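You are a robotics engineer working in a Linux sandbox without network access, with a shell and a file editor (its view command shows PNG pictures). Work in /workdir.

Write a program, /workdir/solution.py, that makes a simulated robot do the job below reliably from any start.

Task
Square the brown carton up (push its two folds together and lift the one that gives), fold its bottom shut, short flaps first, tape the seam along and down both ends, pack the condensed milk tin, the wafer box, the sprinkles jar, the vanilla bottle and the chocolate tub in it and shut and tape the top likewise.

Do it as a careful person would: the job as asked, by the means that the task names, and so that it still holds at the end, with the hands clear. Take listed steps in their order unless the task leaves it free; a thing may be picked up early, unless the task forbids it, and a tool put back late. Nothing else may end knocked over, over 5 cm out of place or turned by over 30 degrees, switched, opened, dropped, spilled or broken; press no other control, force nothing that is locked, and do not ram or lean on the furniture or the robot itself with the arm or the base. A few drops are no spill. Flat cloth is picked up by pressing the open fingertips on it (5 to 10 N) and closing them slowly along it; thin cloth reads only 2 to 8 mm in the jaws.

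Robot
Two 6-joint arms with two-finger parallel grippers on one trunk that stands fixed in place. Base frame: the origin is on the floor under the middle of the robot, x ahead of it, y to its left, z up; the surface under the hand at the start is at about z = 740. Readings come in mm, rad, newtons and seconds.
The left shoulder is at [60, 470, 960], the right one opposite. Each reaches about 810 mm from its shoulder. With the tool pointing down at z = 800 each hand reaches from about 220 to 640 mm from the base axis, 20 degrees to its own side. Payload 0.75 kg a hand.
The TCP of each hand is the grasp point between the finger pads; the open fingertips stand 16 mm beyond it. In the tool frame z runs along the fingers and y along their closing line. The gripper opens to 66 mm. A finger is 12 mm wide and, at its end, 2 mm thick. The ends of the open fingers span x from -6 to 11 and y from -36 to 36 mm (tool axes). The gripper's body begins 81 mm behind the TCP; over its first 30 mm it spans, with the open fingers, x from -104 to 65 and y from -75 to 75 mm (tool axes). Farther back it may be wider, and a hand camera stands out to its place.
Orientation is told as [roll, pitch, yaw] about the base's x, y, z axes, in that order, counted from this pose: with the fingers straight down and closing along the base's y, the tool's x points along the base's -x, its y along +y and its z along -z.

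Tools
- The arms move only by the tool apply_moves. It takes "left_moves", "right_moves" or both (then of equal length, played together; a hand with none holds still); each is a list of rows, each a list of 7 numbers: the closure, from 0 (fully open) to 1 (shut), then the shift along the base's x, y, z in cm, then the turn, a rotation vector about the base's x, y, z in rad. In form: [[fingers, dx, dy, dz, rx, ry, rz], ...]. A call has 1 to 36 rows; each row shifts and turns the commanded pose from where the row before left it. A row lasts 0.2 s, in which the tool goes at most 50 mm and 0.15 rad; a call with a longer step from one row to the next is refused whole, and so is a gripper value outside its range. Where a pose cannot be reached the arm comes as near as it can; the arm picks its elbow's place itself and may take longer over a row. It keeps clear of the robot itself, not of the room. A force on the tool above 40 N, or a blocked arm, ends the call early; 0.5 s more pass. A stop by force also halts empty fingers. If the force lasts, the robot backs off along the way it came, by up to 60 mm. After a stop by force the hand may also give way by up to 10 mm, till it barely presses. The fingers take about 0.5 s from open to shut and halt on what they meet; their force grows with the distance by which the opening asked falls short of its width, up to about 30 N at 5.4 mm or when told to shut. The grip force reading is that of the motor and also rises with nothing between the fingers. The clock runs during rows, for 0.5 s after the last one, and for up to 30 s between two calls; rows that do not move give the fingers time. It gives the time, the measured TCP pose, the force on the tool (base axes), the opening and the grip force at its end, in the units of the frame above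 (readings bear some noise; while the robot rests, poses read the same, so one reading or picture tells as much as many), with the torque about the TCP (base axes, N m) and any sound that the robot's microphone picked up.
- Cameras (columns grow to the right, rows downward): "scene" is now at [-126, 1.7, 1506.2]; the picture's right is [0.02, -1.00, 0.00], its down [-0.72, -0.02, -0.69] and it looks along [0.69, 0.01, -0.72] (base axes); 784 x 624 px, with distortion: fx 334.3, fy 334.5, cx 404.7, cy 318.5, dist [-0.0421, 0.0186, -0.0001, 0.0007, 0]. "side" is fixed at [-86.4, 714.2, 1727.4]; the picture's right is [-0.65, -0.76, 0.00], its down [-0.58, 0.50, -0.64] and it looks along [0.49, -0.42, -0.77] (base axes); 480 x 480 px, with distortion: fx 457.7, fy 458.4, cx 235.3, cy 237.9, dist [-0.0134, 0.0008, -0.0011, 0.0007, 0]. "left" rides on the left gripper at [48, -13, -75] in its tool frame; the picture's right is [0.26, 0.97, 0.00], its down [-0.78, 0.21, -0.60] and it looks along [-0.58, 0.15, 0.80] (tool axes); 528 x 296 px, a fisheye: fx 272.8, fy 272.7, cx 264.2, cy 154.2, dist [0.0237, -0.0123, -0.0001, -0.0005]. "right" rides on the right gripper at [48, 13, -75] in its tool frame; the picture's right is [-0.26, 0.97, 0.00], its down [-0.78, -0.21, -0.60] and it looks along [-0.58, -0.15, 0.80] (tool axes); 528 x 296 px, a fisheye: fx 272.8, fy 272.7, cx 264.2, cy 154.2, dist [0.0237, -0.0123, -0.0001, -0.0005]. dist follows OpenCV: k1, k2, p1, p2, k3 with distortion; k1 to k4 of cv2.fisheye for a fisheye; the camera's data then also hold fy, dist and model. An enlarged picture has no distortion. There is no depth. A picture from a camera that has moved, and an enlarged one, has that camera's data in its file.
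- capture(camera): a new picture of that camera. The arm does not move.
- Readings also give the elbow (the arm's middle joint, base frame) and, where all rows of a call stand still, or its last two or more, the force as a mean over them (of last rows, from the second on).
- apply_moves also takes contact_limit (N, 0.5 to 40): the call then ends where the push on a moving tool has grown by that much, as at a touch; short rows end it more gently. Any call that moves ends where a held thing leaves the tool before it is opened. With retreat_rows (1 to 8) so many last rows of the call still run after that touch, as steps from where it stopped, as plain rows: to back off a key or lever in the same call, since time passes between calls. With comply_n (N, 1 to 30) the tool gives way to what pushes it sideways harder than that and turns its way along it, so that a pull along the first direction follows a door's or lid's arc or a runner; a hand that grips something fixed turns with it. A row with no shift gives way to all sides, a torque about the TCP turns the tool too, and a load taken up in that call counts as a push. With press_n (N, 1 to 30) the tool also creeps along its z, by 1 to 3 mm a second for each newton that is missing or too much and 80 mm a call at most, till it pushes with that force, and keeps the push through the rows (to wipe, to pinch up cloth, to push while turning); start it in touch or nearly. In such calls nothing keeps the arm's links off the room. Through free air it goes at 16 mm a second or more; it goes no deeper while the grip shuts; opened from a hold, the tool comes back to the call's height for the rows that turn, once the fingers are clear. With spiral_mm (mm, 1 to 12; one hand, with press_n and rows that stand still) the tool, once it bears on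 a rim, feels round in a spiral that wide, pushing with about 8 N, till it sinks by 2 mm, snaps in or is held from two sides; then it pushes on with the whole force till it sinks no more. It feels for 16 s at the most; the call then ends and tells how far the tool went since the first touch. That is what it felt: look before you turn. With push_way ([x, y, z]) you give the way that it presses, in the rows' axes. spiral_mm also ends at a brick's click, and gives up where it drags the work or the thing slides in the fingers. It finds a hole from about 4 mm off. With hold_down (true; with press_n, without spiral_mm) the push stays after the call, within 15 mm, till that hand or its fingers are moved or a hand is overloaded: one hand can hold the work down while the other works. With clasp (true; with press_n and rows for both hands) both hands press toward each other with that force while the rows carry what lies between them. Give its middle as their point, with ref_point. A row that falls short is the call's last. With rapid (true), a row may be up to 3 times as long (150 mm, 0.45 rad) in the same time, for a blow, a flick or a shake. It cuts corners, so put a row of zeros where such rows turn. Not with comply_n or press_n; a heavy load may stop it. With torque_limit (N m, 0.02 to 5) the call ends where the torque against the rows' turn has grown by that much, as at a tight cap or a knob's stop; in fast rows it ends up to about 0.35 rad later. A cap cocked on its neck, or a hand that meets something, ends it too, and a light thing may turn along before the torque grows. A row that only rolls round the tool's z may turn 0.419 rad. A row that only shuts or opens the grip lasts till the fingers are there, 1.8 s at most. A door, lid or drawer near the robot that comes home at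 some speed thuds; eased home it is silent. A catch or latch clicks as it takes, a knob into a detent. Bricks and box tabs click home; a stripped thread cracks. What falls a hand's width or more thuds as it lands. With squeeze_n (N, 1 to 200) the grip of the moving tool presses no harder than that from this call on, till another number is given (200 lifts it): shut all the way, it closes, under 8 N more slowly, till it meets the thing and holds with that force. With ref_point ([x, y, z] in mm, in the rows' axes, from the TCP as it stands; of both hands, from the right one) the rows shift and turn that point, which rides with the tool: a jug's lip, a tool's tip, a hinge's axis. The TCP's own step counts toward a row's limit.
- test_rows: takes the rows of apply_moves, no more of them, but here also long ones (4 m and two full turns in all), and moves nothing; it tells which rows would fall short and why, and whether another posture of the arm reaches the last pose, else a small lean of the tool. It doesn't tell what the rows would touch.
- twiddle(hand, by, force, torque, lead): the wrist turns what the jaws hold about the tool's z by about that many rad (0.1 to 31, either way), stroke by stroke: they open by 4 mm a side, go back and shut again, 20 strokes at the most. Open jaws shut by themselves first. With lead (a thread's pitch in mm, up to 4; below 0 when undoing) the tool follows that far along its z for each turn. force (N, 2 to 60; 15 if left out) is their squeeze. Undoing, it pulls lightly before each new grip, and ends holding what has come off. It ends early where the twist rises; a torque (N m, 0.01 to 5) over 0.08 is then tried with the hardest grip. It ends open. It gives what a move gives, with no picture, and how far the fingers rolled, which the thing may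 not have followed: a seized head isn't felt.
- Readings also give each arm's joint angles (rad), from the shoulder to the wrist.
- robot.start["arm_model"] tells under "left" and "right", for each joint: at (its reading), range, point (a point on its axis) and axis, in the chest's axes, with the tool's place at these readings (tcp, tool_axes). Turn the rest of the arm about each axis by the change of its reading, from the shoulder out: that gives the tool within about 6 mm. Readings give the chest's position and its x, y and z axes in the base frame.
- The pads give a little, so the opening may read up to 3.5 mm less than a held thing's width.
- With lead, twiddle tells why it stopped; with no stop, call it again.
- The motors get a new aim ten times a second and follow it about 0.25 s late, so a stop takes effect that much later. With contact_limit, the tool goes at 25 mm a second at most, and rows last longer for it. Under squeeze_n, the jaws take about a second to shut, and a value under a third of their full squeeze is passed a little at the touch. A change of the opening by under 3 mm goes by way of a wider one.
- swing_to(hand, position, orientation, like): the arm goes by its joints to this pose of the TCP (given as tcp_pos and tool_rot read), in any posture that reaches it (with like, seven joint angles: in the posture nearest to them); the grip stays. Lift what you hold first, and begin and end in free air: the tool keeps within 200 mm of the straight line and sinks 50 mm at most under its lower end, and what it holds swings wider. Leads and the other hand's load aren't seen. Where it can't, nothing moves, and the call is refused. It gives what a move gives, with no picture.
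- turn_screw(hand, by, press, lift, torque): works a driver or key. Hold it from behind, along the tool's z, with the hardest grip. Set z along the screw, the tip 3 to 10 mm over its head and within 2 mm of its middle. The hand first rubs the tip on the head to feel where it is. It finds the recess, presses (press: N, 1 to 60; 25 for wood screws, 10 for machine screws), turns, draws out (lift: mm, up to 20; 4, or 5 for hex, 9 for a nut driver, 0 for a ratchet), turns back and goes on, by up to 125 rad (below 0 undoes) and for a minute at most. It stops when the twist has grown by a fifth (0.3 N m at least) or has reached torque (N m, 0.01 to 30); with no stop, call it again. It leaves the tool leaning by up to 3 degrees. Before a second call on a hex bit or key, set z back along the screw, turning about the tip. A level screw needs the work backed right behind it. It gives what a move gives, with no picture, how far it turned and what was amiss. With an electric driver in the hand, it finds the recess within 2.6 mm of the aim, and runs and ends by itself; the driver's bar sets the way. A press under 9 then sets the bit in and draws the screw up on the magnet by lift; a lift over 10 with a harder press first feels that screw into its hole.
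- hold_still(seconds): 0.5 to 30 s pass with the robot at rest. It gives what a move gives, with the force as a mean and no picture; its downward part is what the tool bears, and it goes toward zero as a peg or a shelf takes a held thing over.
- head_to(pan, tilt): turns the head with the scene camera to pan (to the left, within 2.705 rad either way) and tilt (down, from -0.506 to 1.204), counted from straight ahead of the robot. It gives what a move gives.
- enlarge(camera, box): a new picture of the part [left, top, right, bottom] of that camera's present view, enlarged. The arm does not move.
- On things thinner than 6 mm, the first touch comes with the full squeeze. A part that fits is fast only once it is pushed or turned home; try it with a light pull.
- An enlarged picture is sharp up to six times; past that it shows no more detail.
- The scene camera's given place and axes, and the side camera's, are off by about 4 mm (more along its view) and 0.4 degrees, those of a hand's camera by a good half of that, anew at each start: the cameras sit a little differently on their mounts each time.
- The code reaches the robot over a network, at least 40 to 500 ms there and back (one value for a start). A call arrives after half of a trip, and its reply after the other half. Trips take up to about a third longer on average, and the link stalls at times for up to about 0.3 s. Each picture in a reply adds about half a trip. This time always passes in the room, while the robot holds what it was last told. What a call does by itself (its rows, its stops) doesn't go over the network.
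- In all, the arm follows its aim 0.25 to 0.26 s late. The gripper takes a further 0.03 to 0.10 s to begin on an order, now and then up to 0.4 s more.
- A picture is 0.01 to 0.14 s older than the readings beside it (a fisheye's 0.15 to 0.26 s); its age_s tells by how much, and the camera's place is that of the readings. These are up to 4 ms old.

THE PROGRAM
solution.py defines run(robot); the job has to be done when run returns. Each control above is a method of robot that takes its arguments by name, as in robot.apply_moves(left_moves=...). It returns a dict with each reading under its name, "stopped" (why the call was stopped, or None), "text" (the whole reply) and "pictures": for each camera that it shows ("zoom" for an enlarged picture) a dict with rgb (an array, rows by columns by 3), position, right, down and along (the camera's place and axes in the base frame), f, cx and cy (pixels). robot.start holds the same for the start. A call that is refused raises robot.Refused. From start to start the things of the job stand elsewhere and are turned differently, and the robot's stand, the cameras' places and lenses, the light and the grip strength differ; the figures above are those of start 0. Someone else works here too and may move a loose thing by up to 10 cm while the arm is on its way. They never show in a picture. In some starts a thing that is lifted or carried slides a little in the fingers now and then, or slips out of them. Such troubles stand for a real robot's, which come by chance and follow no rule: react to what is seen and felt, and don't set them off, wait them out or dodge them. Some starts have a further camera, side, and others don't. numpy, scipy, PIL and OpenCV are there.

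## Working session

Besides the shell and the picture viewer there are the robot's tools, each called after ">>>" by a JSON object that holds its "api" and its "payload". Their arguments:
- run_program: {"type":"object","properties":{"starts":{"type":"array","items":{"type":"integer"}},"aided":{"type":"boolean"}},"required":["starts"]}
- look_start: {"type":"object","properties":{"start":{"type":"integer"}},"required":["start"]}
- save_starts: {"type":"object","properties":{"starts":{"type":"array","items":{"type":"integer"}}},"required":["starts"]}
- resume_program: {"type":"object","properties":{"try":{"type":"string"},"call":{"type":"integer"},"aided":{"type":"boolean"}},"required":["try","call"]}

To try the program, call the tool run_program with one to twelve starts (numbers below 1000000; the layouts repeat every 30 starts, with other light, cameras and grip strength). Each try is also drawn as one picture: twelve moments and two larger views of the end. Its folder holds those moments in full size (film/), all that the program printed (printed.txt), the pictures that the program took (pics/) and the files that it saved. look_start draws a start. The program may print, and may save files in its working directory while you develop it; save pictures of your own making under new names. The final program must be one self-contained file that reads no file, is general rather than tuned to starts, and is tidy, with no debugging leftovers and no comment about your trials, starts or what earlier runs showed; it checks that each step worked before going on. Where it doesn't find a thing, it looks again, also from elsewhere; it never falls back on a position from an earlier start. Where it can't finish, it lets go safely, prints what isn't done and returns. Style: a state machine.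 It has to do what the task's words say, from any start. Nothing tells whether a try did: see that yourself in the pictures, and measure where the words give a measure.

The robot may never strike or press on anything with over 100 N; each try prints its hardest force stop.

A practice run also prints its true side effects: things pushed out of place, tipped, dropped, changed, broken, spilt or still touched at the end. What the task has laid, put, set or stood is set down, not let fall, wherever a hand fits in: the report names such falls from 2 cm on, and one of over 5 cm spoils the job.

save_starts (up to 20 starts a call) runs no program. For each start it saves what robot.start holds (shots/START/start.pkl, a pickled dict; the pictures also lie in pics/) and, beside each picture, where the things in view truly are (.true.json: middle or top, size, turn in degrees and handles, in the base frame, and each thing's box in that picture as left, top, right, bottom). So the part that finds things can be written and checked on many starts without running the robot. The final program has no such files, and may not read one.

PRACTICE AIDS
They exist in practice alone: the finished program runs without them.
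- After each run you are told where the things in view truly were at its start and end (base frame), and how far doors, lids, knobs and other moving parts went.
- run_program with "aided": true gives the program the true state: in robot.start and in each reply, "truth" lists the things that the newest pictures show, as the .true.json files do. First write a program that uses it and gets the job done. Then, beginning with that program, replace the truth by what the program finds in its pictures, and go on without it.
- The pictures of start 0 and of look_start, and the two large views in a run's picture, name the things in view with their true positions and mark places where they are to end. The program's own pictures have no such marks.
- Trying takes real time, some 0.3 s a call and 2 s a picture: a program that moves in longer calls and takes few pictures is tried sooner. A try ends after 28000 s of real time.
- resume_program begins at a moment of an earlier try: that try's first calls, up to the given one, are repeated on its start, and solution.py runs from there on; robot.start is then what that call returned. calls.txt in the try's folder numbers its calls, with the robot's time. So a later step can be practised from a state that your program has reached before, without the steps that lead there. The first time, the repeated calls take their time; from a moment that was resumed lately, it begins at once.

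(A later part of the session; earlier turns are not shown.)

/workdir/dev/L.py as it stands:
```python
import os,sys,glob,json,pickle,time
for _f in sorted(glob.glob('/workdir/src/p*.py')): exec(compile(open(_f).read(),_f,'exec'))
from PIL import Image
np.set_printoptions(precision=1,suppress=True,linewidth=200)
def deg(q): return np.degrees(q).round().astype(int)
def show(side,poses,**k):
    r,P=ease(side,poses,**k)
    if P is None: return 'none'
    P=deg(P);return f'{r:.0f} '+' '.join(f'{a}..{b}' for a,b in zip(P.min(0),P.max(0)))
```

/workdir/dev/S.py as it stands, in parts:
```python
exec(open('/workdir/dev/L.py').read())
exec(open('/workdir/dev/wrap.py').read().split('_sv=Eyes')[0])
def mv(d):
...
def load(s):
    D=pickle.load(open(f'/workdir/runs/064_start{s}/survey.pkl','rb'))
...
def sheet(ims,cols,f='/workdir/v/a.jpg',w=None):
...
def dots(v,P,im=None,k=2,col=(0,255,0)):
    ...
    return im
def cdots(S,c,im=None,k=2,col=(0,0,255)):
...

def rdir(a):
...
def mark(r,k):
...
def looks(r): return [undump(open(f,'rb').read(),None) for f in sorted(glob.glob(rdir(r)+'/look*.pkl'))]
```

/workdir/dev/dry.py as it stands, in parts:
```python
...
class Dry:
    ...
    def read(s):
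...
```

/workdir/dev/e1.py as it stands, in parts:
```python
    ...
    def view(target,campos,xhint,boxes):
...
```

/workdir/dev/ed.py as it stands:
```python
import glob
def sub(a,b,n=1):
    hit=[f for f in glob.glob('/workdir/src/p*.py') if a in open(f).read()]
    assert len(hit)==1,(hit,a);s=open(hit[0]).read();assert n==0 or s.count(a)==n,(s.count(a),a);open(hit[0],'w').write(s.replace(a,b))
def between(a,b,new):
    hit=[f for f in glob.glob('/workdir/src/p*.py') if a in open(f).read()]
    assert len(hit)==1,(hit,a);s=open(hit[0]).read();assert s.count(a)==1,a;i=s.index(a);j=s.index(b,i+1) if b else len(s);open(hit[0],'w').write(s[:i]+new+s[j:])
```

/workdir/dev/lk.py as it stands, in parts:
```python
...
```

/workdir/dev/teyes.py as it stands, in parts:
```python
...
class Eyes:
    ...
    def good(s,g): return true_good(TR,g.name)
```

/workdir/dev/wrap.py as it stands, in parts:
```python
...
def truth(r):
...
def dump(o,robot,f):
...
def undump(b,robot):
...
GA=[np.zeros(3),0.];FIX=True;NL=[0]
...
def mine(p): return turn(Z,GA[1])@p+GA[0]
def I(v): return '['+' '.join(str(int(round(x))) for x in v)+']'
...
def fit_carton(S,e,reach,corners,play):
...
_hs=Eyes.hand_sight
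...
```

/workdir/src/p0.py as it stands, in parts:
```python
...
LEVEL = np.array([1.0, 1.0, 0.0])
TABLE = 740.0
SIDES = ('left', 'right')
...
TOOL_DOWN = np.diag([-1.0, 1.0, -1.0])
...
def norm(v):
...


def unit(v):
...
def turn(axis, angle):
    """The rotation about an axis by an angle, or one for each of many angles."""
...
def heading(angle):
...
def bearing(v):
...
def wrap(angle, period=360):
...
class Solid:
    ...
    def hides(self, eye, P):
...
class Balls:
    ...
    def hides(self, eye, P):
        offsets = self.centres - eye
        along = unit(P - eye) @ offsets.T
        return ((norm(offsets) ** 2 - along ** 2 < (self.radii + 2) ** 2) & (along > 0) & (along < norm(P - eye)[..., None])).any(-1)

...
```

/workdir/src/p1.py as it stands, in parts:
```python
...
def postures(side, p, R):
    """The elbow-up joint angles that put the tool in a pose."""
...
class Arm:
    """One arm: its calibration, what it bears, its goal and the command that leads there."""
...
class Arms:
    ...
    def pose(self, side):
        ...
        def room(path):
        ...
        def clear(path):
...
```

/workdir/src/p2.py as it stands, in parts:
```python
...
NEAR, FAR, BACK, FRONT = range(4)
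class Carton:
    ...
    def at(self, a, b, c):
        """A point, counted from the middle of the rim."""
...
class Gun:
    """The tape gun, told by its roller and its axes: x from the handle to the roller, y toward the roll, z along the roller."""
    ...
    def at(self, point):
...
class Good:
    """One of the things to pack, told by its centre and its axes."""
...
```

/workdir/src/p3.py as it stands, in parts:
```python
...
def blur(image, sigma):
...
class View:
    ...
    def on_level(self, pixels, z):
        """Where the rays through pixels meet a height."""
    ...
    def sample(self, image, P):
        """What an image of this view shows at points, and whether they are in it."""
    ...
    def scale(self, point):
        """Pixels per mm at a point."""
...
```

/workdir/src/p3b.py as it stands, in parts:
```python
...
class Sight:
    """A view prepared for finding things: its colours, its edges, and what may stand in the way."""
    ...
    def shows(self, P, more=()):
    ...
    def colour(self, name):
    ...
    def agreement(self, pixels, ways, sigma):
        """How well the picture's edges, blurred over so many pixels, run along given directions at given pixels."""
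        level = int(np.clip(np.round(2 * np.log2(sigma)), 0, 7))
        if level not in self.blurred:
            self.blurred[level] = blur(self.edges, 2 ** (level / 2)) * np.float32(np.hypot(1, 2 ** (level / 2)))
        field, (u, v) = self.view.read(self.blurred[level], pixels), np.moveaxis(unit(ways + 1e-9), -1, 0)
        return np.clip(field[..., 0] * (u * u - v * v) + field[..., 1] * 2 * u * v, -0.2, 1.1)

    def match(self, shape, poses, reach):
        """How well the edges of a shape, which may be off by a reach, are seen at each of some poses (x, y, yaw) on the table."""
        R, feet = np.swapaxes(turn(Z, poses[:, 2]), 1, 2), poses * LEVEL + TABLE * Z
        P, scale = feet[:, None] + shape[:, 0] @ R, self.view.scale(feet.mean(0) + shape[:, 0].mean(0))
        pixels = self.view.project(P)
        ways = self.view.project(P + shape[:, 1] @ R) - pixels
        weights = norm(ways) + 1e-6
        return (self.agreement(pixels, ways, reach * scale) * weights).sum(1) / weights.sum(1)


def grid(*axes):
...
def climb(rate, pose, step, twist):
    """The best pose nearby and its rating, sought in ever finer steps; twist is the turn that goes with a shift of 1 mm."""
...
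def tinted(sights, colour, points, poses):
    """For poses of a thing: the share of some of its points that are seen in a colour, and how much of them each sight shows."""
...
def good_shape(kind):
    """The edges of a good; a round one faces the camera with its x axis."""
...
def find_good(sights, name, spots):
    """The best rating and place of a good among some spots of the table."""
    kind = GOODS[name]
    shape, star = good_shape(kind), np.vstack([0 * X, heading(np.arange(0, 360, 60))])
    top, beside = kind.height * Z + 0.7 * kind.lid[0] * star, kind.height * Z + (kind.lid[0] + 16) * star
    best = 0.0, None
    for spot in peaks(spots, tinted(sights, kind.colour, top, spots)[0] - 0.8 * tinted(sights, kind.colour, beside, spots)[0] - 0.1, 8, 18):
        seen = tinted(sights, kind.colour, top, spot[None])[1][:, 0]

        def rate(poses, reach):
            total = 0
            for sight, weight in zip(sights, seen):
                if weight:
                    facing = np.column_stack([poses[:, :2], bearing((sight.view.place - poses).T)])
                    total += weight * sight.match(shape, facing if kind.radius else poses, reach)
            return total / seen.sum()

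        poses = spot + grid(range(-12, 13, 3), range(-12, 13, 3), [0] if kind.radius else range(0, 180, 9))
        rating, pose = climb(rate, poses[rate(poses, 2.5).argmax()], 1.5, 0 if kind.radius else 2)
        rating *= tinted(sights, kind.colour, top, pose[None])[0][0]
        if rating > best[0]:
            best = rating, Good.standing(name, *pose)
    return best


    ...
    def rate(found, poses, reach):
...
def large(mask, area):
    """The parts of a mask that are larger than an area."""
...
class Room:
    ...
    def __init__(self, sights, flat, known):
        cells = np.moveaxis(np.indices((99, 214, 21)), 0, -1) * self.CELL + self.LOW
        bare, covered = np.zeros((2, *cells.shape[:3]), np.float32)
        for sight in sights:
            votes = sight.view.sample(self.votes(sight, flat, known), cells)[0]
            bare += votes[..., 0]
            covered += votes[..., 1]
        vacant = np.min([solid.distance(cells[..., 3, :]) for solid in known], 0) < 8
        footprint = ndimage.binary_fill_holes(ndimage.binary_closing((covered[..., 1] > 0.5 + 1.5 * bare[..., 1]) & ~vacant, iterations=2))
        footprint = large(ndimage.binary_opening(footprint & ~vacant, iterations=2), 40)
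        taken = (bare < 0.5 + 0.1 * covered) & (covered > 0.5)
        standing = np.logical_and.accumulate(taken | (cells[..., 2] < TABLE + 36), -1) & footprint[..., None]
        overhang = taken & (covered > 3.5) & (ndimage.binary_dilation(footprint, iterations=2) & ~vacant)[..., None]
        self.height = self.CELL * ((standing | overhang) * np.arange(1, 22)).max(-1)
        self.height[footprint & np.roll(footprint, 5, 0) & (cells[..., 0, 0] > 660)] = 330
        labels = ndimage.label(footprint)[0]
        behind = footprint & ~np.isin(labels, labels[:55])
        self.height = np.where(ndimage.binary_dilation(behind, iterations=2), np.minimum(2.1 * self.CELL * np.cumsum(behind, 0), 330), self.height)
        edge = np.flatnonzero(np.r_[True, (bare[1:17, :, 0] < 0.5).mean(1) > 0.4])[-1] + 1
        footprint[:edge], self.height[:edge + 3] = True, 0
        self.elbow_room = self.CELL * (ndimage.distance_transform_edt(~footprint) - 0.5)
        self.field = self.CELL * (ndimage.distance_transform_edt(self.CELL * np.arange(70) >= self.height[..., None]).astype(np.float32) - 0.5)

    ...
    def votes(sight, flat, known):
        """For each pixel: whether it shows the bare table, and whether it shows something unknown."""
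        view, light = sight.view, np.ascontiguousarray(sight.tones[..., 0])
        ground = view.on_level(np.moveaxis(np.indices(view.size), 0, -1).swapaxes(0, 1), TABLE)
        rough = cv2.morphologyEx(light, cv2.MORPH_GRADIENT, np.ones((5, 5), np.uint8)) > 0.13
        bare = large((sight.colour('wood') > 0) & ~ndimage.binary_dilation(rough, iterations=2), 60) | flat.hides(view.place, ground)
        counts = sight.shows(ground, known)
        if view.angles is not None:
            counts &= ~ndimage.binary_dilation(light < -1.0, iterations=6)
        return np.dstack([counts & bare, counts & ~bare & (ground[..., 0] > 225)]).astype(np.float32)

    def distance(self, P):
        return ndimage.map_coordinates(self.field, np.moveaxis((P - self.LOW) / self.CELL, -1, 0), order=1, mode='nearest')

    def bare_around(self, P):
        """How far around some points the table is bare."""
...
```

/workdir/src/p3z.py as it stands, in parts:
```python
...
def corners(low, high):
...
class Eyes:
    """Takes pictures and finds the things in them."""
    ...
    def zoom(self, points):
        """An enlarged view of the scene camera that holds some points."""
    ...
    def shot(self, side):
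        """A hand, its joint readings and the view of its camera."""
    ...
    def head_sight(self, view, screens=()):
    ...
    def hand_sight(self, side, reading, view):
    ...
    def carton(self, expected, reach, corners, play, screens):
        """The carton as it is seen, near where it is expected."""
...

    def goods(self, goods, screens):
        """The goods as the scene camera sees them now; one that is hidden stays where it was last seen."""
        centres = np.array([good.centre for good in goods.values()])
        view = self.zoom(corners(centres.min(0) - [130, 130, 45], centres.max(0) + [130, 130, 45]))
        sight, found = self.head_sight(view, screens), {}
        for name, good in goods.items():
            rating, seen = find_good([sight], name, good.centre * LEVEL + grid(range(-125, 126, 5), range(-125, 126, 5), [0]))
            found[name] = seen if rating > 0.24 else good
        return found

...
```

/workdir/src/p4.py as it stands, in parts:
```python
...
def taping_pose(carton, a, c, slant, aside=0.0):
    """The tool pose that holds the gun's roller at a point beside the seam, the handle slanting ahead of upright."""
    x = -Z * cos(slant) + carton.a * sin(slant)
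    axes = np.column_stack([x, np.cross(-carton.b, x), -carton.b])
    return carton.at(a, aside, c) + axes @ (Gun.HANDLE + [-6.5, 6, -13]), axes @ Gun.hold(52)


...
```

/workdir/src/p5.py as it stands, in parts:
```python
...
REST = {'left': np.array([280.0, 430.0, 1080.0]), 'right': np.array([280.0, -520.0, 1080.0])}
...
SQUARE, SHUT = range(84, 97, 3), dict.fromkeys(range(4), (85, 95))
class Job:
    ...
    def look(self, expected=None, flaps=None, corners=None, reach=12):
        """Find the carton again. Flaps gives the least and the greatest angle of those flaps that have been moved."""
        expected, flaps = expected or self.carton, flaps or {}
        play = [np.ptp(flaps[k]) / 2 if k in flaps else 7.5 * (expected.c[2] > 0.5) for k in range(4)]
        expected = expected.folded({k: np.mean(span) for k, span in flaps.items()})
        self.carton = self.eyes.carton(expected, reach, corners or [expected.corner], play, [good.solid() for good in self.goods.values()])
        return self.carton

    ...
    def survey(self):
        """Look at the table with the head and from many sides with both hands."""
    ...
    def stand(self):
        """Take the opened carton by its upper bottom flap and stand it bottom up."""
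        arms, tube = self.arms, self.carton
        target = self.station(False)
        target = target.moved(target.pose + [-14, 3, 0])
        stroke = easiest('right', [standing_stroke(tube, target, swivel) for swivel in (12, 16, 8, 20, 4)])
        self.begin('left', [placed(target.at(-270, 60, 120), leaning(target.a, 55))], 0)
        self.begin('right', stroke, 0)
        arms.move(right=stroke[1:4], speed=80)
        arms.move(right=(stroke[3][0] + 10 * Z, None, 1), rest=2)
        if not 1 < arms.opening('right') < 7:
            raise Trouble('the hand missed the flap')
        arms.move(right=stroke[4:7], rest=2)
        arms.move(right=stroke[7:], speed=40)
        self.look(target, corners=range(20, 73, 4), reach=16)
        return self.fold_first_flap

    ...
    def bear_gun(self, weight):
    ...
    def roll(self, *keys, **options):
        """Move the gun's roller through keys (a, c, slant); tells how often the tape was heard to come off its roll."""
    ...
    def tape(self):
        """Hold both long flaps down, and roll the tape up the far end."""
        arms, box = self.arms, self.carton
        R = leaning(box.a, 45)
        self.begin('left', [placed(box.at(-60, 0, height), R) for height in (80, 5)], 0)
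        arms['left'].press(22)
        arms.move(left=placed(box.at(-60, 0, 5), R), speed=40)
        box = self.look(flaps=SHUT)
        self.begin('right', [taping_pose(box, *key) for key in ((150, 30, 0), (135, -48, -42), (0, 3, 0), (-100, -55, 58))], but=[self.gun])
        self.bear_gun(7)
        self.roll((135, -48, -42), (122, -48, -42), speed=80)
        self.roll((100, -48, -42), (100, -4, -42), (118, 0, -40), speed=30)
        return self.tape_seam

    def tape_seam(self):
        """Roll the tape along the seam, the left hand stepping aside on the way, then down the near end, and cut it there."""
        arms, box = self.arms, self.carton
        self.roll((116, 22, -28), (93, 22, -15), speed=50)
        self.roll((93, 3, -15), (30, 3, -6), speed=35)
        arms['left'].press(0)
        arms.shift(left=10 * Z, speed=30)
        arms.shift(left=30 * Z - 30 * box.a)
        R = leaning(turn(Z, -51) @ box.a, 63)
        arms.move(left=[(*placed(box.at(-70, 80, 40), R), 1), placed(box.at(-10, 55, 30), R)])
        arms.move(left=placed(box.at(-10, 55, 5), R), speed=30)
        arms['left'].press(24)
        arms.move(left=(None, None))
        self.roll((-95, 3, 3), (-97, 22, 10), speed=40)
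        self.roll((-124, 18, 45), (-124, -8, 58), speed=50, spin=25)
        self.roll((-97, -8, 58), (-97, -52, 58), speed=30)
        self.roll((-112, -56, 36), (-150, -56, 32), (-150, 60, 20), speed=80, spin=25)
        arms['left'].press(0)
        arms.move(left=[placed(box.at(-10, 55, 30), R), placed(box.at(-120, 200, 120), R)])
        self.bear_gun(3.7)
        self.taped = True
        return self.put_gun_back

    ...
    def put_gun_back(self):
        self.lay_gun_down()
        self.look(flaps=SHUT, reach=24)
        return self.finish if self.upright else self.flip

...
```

```bash
cd /workdir; dev/pr 66 'rips' 4 5 6 15; tail -c 400 runs/066_start0/printed.txt | tr -s ' '; tail -3 runs/066_start0/calls.txt; grep -E 'tape' runs/066_start1/log.txt | tail -8
```

```text
== 4
 rips 0 rips 0 13 tape t336 C[406 -167 871] y-48 th87 f[90 90 90 90] gun@[1 0 0]
 rips 0 rips 0 rips 0 rips 0 rips 0 rips 0 14 tape_seam t373 C[414 -168 871] y-49 th87 f[89 89 53 53] gun@[3 0 3]
== 5
 rips 0 rips 0 12 tape t294 C[414 -173 871] y-49 th87 f[90 90 90 90] gun@[5 0 -2]
 rips 0 rips 0 rips 0 rips 0 rips 1 rips 0 snap13 tape_seam t331 C[415 -171 871] y-49 th87 f[89 89 53 48] gun@[8 -4 -2]
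== 6
 rips 0 rips 0 15 tape t346 C[405 -122 871] y-46 th87 f[90 90 90 90] gun@[1 -1 1]
 rips 0 rips 0 rips 0 rips 0 rips 0 rips 0 16 tape_seam t383 C[406 -124 871] y-47 th87 f[89 89 53 53] gun@[-1 -1 4]
== 15
 rips 0 rips 0 13 tape t306 C[400 -179 871] y-47 th87 f[90 90 90 90] bottle[-127 -104 0]t0 gun@[2 0 -1]
 rips 0 rips 0 rips 0 rips 0 rips 0 rips 0 14 tape_seam t341 C[402 -177 871] y-48 th87 f[89 89 53 53] bottle[-127 -104 0]t0 gun@[6 -2 -3]
58 85.8 s enlarge
59 86.1 s enlarge
60 86.3 s enlarge
368 tape_seam l:e[-1 0 0] o0 C[411 -167 871] y-47 th87 f[90 90 90 53] gun@[0 0 -2]
370 tape_seam l:e[-1 -3 1] o0 C[411 -167 871] y-47 th87 f[90 90 90 53] gun@[1 0 -2]
371 tape_seam l:e[-2 -2 1] o0 C[411 -167 871] y-47 th87 f[90 90 90 53] gun@[1 -1 -2]
377 tape_seam r:e[0 1 0] o22 C[411 -166 871] y-47 th87 f[90 90 90 53] gun@[2 -1 -2]
382 tape_seam r:e[1 2 -2] o22 C[411 -166 871] y-47 th87 f[90 90 90 53] gun@[2 1 -2]
385 tape_seam r:e[-6 4 -2] o22 C[411 -166 871] y-47 th87 f[90 90 90 53] gun@[3 -2 -4]
389 tape_seam r:e[-2 -2 0] o22 C[412 -166 871] y-47 th87 f[90 90 90 53] gun@[4 -3 -4]
392 tape_seam l:e[0 -3 -1] o0 C[411 -166 871] y-47 th87 f[89 89 53 53] gun@[4 -4 -4]
```

```bash
cd /workdir; free -m | head -2; cat /sys/fs/cgroup/memory.max /sys/fs/cgroup/memory.events 2>/dev/null | tr '\n' ' '; cat >> dev/S.py <<'E'
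def hands(r):
    K='view screens side pose opening T state carton gun goods packed carried GA fn'.split()
    return [dict(zip(K,undump(open(f,'rb').read(),None)),f=f) for f in sorted(glob.glob(rdir(r)+'/hand*.pkl'))]
E
cat > dev/t1.py <<'E'
exec(open('dev/S.py').read())
ims=[]
for r,k in (('66_9',1),('66_18',0),('66_15',1),('66_1',2)):
    h=hands(r)[k];ims.append(h['view'].rgb)
for r,k in (('66_4',8),('66_6',12)):
    S,e,reach,cs_,play,t,t0,name=looks(r)[k];S=[Sight(*s) for s in S];c=fit_carton(S,e,reach,cs_,play)[1];ims.append(cdots(S[0],c,cdots(S[0],t,None,1,(0,255,0)),1,(255,0,0)))
sheet([np.vstack(ims[:2]),np.vstack(ims[2:4])]+ims[4:],4,w=450)
E
python3 dev/t1.py
```

```text
               total        used        free      shared  buff/cache   available
Mem:            3984         329        3632          13         244        3655
```

View /workdir/v/a.jpg

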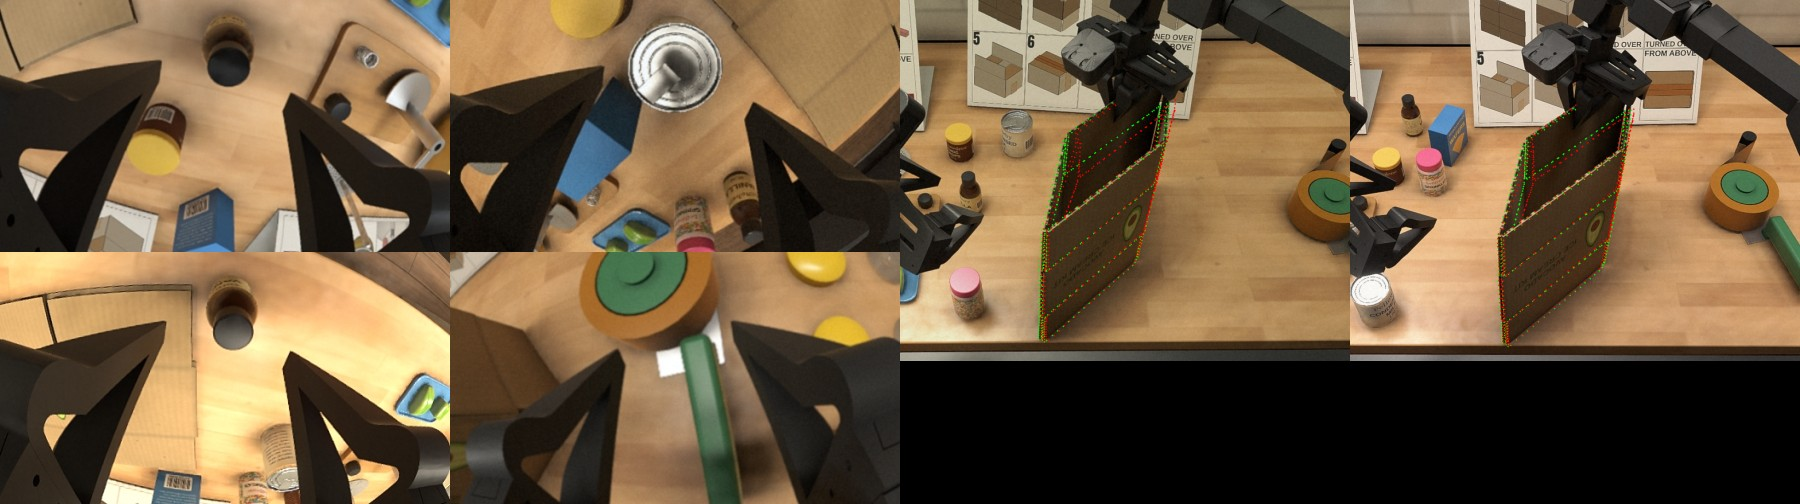

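```bash
cd /workdir; cat > dev/t1.py <<'E'
exec(open('dev/S.py').read())
ims=[];n='vanilla bottle'
for r,k in (('66_9',1),('66_18',0)):
    h=hands(r)[k];S=Sight(h['view'],h['screens']);g=h['goods'][n];sh=good_shape(g.kind);pose=np.r_[g.centre[:2],bearing(S.view.place-g.centre)]
    P=pose*LEVEL+TABLE*Z+sh[:,0]@turn(Z,pose[2]).T
    ims.append(dots(S.view,P,k=4)[:480,860:1280]);ims.append(cv2.resize(S.colour('black')*255,None,fx=4,fy=4)[:480,860:1280])
    print(S.match(sh,pose[None],.4),S.view.sample(S.tones,(g.centre+41*Z)[None])[0]*100)
sheet(ims,4,w=350)
E
python3 dev/t1.py
```

```text
[0.4] [[-101.7   -1.6    0.4]]
[0.4] [[-46.9   4.9   8.5]]
```

View /workdir/v/a.jpg

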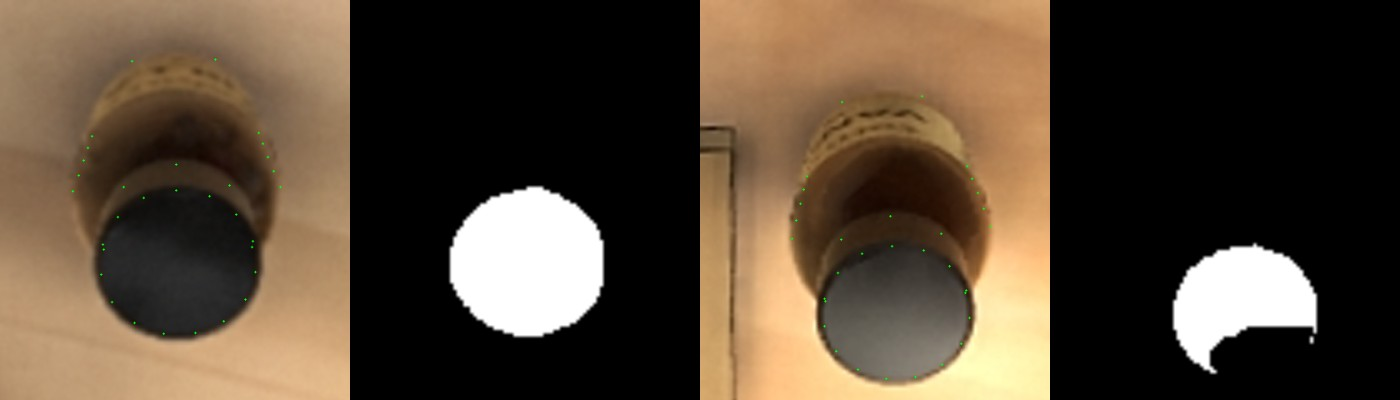

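```bash
cd /workdir; cat > /tmp/e.py <<'E'
exec(open('/workdir/dev/ed.py').read())
between("        poses = spot + grid(range(-12, 13, 3), range(-12, 13, 3), [0] if","        if rating > best[0]:",'''        span = np.arange(-12, 13, 2 if kind.radius else 3)
        poses = spot + grid(span, span, [0] if kind.radius else range(0, 180, 9))
        ratings = rate(poses, 1.3 if kind.radius else 2.5) * tinted(sights, kind.colour, top, poses)[0]
        rating, pose = climb(rate, poses[ratings.argmax()], 1.3, 0 if kind.radius else 2)
        rating *= tinted(sights, kind.colour, top, pose[None])[0][0]
''')
between("    def goods(self, goods, screens):",None,'''    def again(self, sight, good):
        """A good where it was or, if it has been moved, on the table around there; None if it is not to be seen."""
        spots = good.centre * LEVEL + grid(range(-124, 125, 4), range(-124, 125, 4), [0])
        near, far = (find_good([sight], good.name, spots[chosen])
                     for chosen in (norm(spots - good.centre * LEVEL) < 7, self.room.bare_around(spots) > 5))
        print('   again', good.name, '%.2f %.2f' % (near[0], far[0]), file=open('log.txt', 'a'))  #D
        return near[1] if near[0] > max(0.1, 0.6 * far[0]) else far[1] if far[0] > 0.22 else None

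    def goods(self, goods, screens):
        """The goods as the scene camera sees them now; one that is hidden stays where it was last seen."""
        centres = np.array([good.centre for good in goods.values()])
        sight = self.head_sight(self.zoom(corners(centres.min(0) - [130, 130, 45], centres.max(0) + [130, 130, 45])), screens)
        return {name: self.again(sight, good) or good for name, good in goods.items()}

    def at_hand(self, side, good):
        """A good as the camera of the hand above it sees it, or None."""
        return self.again(self.hand_sight(*self.shot(side)), good)
''')
sub("self.look(target, corners=range(20, 73, 4), reach=16)","self.look(target, corners=tube.corner + np.array([-1, 1, 3]), reach=16)")
sub("corners or [expected.corner]","[expected.corner] if corners is None else corners")
sub('''        offsets = self.centres - eye
        along = unit(P - eye) @ offsets.T
        return ((norm(offsets) ** 2 - along ** 2 < (self.radii + 2) ** 2) & (along > 0) & (along < norm(P - eye)[..., None])).any(-1)''',
'''        rays, lengths, hidden = unit(P - eye), norm(P - eye), np.zeros(P.shape[:-1], bool)
        for offset, radius in zip(self.centres - eye, self.radii):
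            along = rays @ offset
            hidden |= (along > np.sqrt(max(offset @ offset - (radius + 2) ** 2, 0))) & (along < lengths)
        return hidden''')
sub("axes @ (Gun.HANDLE + [-6.5, 6, -13])","axes @ Gun.HANDLE")
sub("        self.bear_gun(7)\n","""        for key in ((125, 35, -15), (0, 45, 0), (125, 35, -40)):  #D
            self.roll(key)  #D
            gunpic(self, key)  #D
        self.roll((150, 30, -40))  #D
        self.bear_gun(7)
""".replace("(0, 45, 0), ","(60, 35, 0), "))
sub("        self.roll((93, 3, -15), (30, 3, -6), speed=35)\n","        self.roll((93, 3, -15), (30, 3, -6), speed=35)\n        gunpic(self, (30, 3, -6))  #D\n")
sub("        self.look(flaps=SHUT, reach=24)\n        return self.finish if","        if min(self.look(flaps=dict.fromkeys((BACK, FRONT), (35, 95)), reach=24).flaps[2:]) < 75:\n            return self.finish\n        return self.finish if")
open('/workdir/dev/wrap.py','a').write('''
NG=[0]
def gunpic(J,key):
    E=J.eyes;A=J.arms;p=J.carton.at(key[0],0,key[1]);L=_hs(E,*E.shot('left'));R=_hs(E,*E.shot('right'));H=E.head_sight(E.zoom(corners(p-[90,90,60],p+[90,90,200])))
    dump((key,L.view,R.view,H.view,A.pose('right'),J.carton,dict(truth(A.last)),GA),A.robot,f'gun{NG[0]:02d}.pkl');NG[0]+=1
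''')
E
python3 /tmp/e.py; cat > dev/t1.py <<'E'
exec(open('dev/S.py').read())
rng=np.random.default_rng(0)
for s in (1,4,5,6,9,15,18):
    J=mark(f'66_{s}',1);o=[]
    for h in hands(f'66_{s}')[:4]:
        if h['fn']!='_at': continue
        g=min(h['goods'].values(),key=lambda g:norm(g.centre-h['pose'][0]));S=Sight(h['view'],h['screens']);t=mine(h['T'][g.name]['centre'])
        o.append(g.name.split()[-1])
        for sh in (0,50):
            x=J.eyes.again(S,Good(g.name,g.centre+sh*heading(rng.uniform(0,360)),g.axes));o.append(x and I((x.centre-t)[:2]))
    print(s,*o)
E
python3 dev/t1.py; awk '{printf "%s %s,", $(NF-2), $NF}' log.txt; rm log.txt; cat > dev/t2.py <<'E'
exec(open('dev/S.py').read())
import resource
m=lambda t:print(t,resource.getrusage(0).ru_maxrss//1000,round(time.process_time()),end='; ')
D=load(8);m('load')
class A:
    body=lambda s,k:body(k,postures(k,REST[k],TOOL_DOWN)[0]);opening=lambda s,k:66
    arm={k:Arm(k) for k in SIDES};__getitem__=lambda s,k:s.arm[k]
for a in A.arm.values(): a.q=np.zeros(6)
E=Eyes(None,A());E.scene=D['native'];it=iter(D['scene']);E.zoom=lambda p:next(it)
for n in 'find_flat_carton TableMap calibrate find_good find_gun Room'.split():
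    def w(*a,f=globals()[n],n=n):
        m('>');r=f(*a);m(n);return r
    globals()[n]=w
E.survey(D['wrist'])
E
python3 dev/t2.py; sed -n 8,125p src/p3.py
```

```text
1 jar [1 0] [1 0] tin [1 -1] [1 -1]
4 jar [0 0] None box [0 1] [0 1]
5 tin [0 -1] [0 -1]
6 jar [0 0] [0 0] tin [1 -1] [1 0]
9 tin [1 -1] [0 0] bottle [0 -1] [0 -1] bottle [0 -1] [1 -1] bottle [0 -1] [0 -1]
15 bottle [1 -1] None tin [1 0] [1 0]
18 bottle [1 0] [1 0] bottle [1 -1] None bottle [1 0] [1 0] bottle [1 0] [1 0]
jar 0.40,jar 0.40,tin 0.32,tin 0.32,jar 0.20,jar 0.19,box 0.28,box 0.28,tin 0.29,tin 0.29,jar 0.39,jar 0.39,tin 0.25,tin 0.25,tin 0.28,tin 0.28,bottle 0.31,bottle 0.30,bottle 0.32,bottle 0.32,bottle 0.31,bottle 0.31,bottle 0.19,bottle 0.19,tin 0.28,tin 0.28,bottle 0.23,bottle 0.23,bottle 0.21,bottle 0.21,bottle 0.27,bottle 0.27,bottle 0.27,bottle 0.25,load 133 0; > 225 1; find_flat_carton 276 1; > 276 1; TableMap 276 1; > 276 7; calibrate 276 9; > 283 9; find_good 331 11; > 331 11; find_good 358 13; > 358 13; find_good 358 15; > 358 15; find_good 362 17; > 362 17; find_good 362 18; > 362 18; find_gun 420 19; > 420 19; Room 510 29; def blur(image, sigma):
    return cv2.GaussianBlur(image, (0, 0), max(sigma, 0.3))


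class View:
    """A picture and the camera that took it."""

    def __init__(self, picture):
        self.rgb = np.asarray(picture['rgb'], np.uint8)
        self.size = np.array(self.rgb.shape[1::-1])
        self.place = np.array(picture['position'], float)
        u, _, vt = np.linalg.svd(np.column_stack([picture['right'], picture['down'], picture['along']]))
        self.axes = u @ vt
        self.focal, self.middle = np.array([picture['f'], picture.get('fy', picture['f'])]), np.array([picture['cx'], picture['cy']])
        self.angles = self.radii = None
        if picture.get('model') == 'fisheye':
            self.angles = np.linspace(0, 1.4, 300)
            self.radii = self.angles * np.polyval([*picture['dist'][::-1], 1], self.angles ** 2)

    def moved(self, step):
        """The view after a small shift and turn of its camera, in the camera's own axes."""
        view = copy.copy(self)
        view.place, view.axes = self.place + self.axes @ step[:3], self.axes @ rotation(step[3:])
        return view

    def carried(self, old, new):
        """The view after the hand with the camera has gone from one pose to another."""
        view, R = copy.copy(self), new[1] @ old[1].T
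        view.place, view.axes = new[0] + R @ (self.place - old[0]), R @ self.axes
        return view

    def project(self, P):
        local = (P - self.place) @ self.axes
        xy = local[..., :2] / np.maximum(local[..., 2:], 1e-3)
        if self.angles is not None:
            r = norm(xy)[..., None] + 1e-9
            xy = xy * np.interp(np.arctan(r), self.angles, self.radii) / r
        return xy * self.focal + self.middle

    def on_level(self, pixels, z):
        """Where the rays through pixels meet a height."""
        xy = (pixels - self.middle) / self.focal
        if self.angles is not None:
            r = norm(xy)[..., None] + 1e-9
            xy = xy * np.tan(np.interp(r, self.radii, self.angles)) / r
        rays = xy @ self.axes[:, :2].T + self.axes[:, 2]
        return self.place + rays * ((z - self.place[2]) / rays[..., 2])[..., None]

    @staticmethod
    def read(image, pixels):
        flat = np.clip(pixels, -9, 9999).reshape(-1, 2).astype(np.float32)
        values = cv2.remap(image, np.resize(flat, (len(flat) // 256 + 1, 256, 2)), None, cv2.INTER_LINEAR)
        return values.reshape(-1, *image.shape[2:])[:len(flat)].reshape(*pixels.shape[:-1], *image.shape[2:])

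    def sample(self, image, P):
        """What an image of this view shows at points, and whether they are in it."""
        pixels = self.project(P)
        return self.read(image, pixels), ((pixels > 0) & (pixels < self.size - 1)).all(-1)

    def scale(self, point):
        """Pixels per mm at a point."""
        return self.focal[0] / norm(point - self.place)


def grain(rgb):
    """The fine pattern of a picture, whatever its light."""
    light = np.log(rgb[..., 1:].mean(-1, dtype=np.float32) + 8)
    detail = blur(light, 1.3) - blur(light, 6)
    return detail / np.sqrt(blur(detail * detail, 8) + 0.008 ** 2)


class TableMap:
    """The table from above as the scene camera sees it. The hands' cameras are located by its grain."""

    def __init__(self, views, surface):
        self.surface = surface
        total, weight = np.zeros((2, *surface.shape[:2]), np.float32)
        for view in views:
            rgb, seen = view.sample(blur(view.rgb, 0.6), surface)
            inner = cv2.erode(seen.astype(np.uint8), np.ones((25, 25), np.uint8))
            total += grain(rgb) * inner
            weight += inner
        self.grain, self.seen = total / np.maximum(weight, 1), weight > 0

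    def matches(self, view, reach, half):
        """Pairs of points: where the view puts a patch of the table, and where the map has it."""
        rgb, seen = view.sample(blur(view.rgb, 0.4), self.surface)
        rays = self.surface - view.place
        seen &= self.seen & (rgb[..., 0] > rgb[..., 2] + 18.0) & (norm(rays[..., :2]) < -2 * rays[..., 2])
        usable = cv2.blur(seen.astype(np.float32), (2 * half + 9,) * 2) > 0.995
        pattern, wide, pairs = grain(rgb), half + reach, []
        for i, j in np.argwhere(usable[wide:-wide - 1:18, wide:-wide - 1:18]) * 18 + wide:
            fit = cv2.matchTemplate(self.grain[i - wide:i + wide + 1, j - wide:j + wide + 1],
                                    pattern[i - half:i + half + 1, j - half:j + half + 1], cv2.TM_CCOEFF_NORMED)
            a, b = np.unravel_index(fit.argmax(), fit.shape)
            if fit[a, b] > 0.5 and 0 < min(a, b) and max(a, b) < 2 * reach:
                s = fit[a - 1:a + 2, b - 1:b + 2]
                twist = (s[2, 2] + s[0, 0] - s[2, 0] - s[0, 2]) / 4
                bend = np.array([[s[1, 0] + s[1, 2] - 2 * s[1, 1], twist], [twist, s[0, 1] + s[2, 1] - 2 * s[1, 1]]])
                if np.linalg.eigvalsh(bend)[1] < -0.006:
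                    rest = np.linalg.solve(bend, [s[1, 0] - s[1, 2], s[0, 1] - s[2, 1]]) / 2
                    pairs.append([self.surface[i, j], self.surface[i + a - reach, j + b - reach] + [*np.clip(rest, -1, 1), 0]])
        return np.array(pairs)

    def landmarks(self, view):
        """Pixels of a view and the points of the table that they show; None if too few agree."""
        for reach, half, tolerance in ((55, 22, 3.0), (8, 18, 1.2)):
            pairs = self.matches(view, reach, half)
            if len(pairs) >= 12:
                pairs = pairs[cv2.findHomography(pairs[:, 0, :2], pairs[:, 1, :2], cv2.RANSAC, tolerance)[1].ravel() > 0]
            if len(pairs) < 12:
                return None
            pixels, points = view.project(pairs[:, 0]), pairs[:, 1]
            spread = np.repeat([20, 0.1], 3)
            fit = least_squares(lambda x: np.r_[(view.moved(x * spread).on_level(pixels, points[:, 2]) - points).ravel(), x],
                                np.zeros(6), loss='soft_l1', f_scale=0.5)
            view = view.moved(fit.x * spread)
        return pixels, points
```

```bash
cd /workdir; cat > /tmp/e.py <<'E'
exec(open('/workdir/dev/ed.py').read())
sub("self.blurred[level] = blur(self.edges, 2 ** (level / 2)) * np.float32(np.hypot(1, 2 ** (level / 2)))","self.blurred[level] = np.int16(blur(self.edges, 2 ** (level / 2)) * np.float32(1000 * np.hypot(1, 2 ** (level / 2))))")
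sub("self.view.read(self.blurred[level], pixels), np","self.view.read(self.blurred[level], pixels) / 1000, np")
between("        view, light = sight.view, np.ascont","    def distance(self, P):\n        return ndimage",'''        def full(mask):
            return cv2.resize(mask.astype(np.uint8), light.shape[::-1], interpolation=cv2.INTER_NEAREST) > 0

        view, light = sight.view, np.ascontiguousarray(sight.tones[..., 0])
        ground = view.on_level(2 * np.indices(view.size // 2).T + 0.5, TABLE)
        rough = cv2.morphologyEx(light, cv2.MORPH_GRADIENT, np.ones((5, 5), np.uint8)) > 0.13
        bare = large((sight.colour('wood') > 0) & ~ndimage.binary_dilation(rough, iterations=2), 60) | full(flat.hides(view.place, ground))
        counts = full(sight.shows(ground, known))
        if view.angles is not None:
            counts &= ~ndimage.binary_dilation(light < -1.0, iterations=6)
        return np.dstack([counts & bare, counts & ~bare & full(ground[..., 0] > 225)]).astype(np.float32)

''')
sub('''            votes = sight.view.sample(self.votes(sight, flat, known), cells)[0]
            bare += votes[..., 0]
            covered += votes[..., 1]
''','''            sight.blurred.clear()
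            votes = self.votes(sight, flat, known)
            votes = np.array([sight.view.sample(votes, row)[0] for row in cells])
            bare += votes[..., 0]
            covered += votes[..., 1]
''')
sub('''        R, feet = np.swapaxes(turn(Z, poses[:, 2]), 1, 2), poses * LEVEL + TABLE * Z
''','''        if len(poses) > 500:
            return np.concatenate([self.match(shape, part, reach) for part in np.array_split(poses, 2)])
        R, feet = np.swapaxes(turn(Z, poses[:, 2]), 1, 2), poses * LEVEL + TABLE * Z
''')
sub("self.view.scale(feet.mean(0) + shape[:, 0].mean(0))","scale")
sub("P, scale = feet[:, None] + shape[:, 0] @ R, scale","P = feet[:, None] + shape[:, 0] @ R")
sub("def match(self, shape, poses, reach):","def match(self, shape, poses, reach, scale=None):")
sub('''        if len(poses) > 500:
            return np.concatenate([self.match(shape, part, reach) for''','''        scale = scale or self.view.scale(poses.mean(0) * LEVEL + TABLE * Z + shape[:, 0].mean(0))
        if len(poses) > 500:
            return np.concatenate([self.match(shape, part, reach, scale) for''')
E
python3 /tmp/e.py; python3 dev/t2.py; python3 dev/lk.py 65 square,stand; dev/mk "SNAP=('put_gun_back','raise_flaps')"
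```

```text
load 132 0; > 225 1; find_flat_carton 225 1; > 225 1; TableMap 251 1; > 253 7; calibrate 253 9; > 283 9; find_good 303 11; > 303 11; find_good 312 13; > 312 13; find_good 320 15; > 320 15; find_good 322 16; > 322 16; find_good 322 18; > 322 18; find_gun 329 18; > 329 18; Room 412 21; 16 {'square': '0.31..0.41', 'stand': '0.26..0.37'}
```

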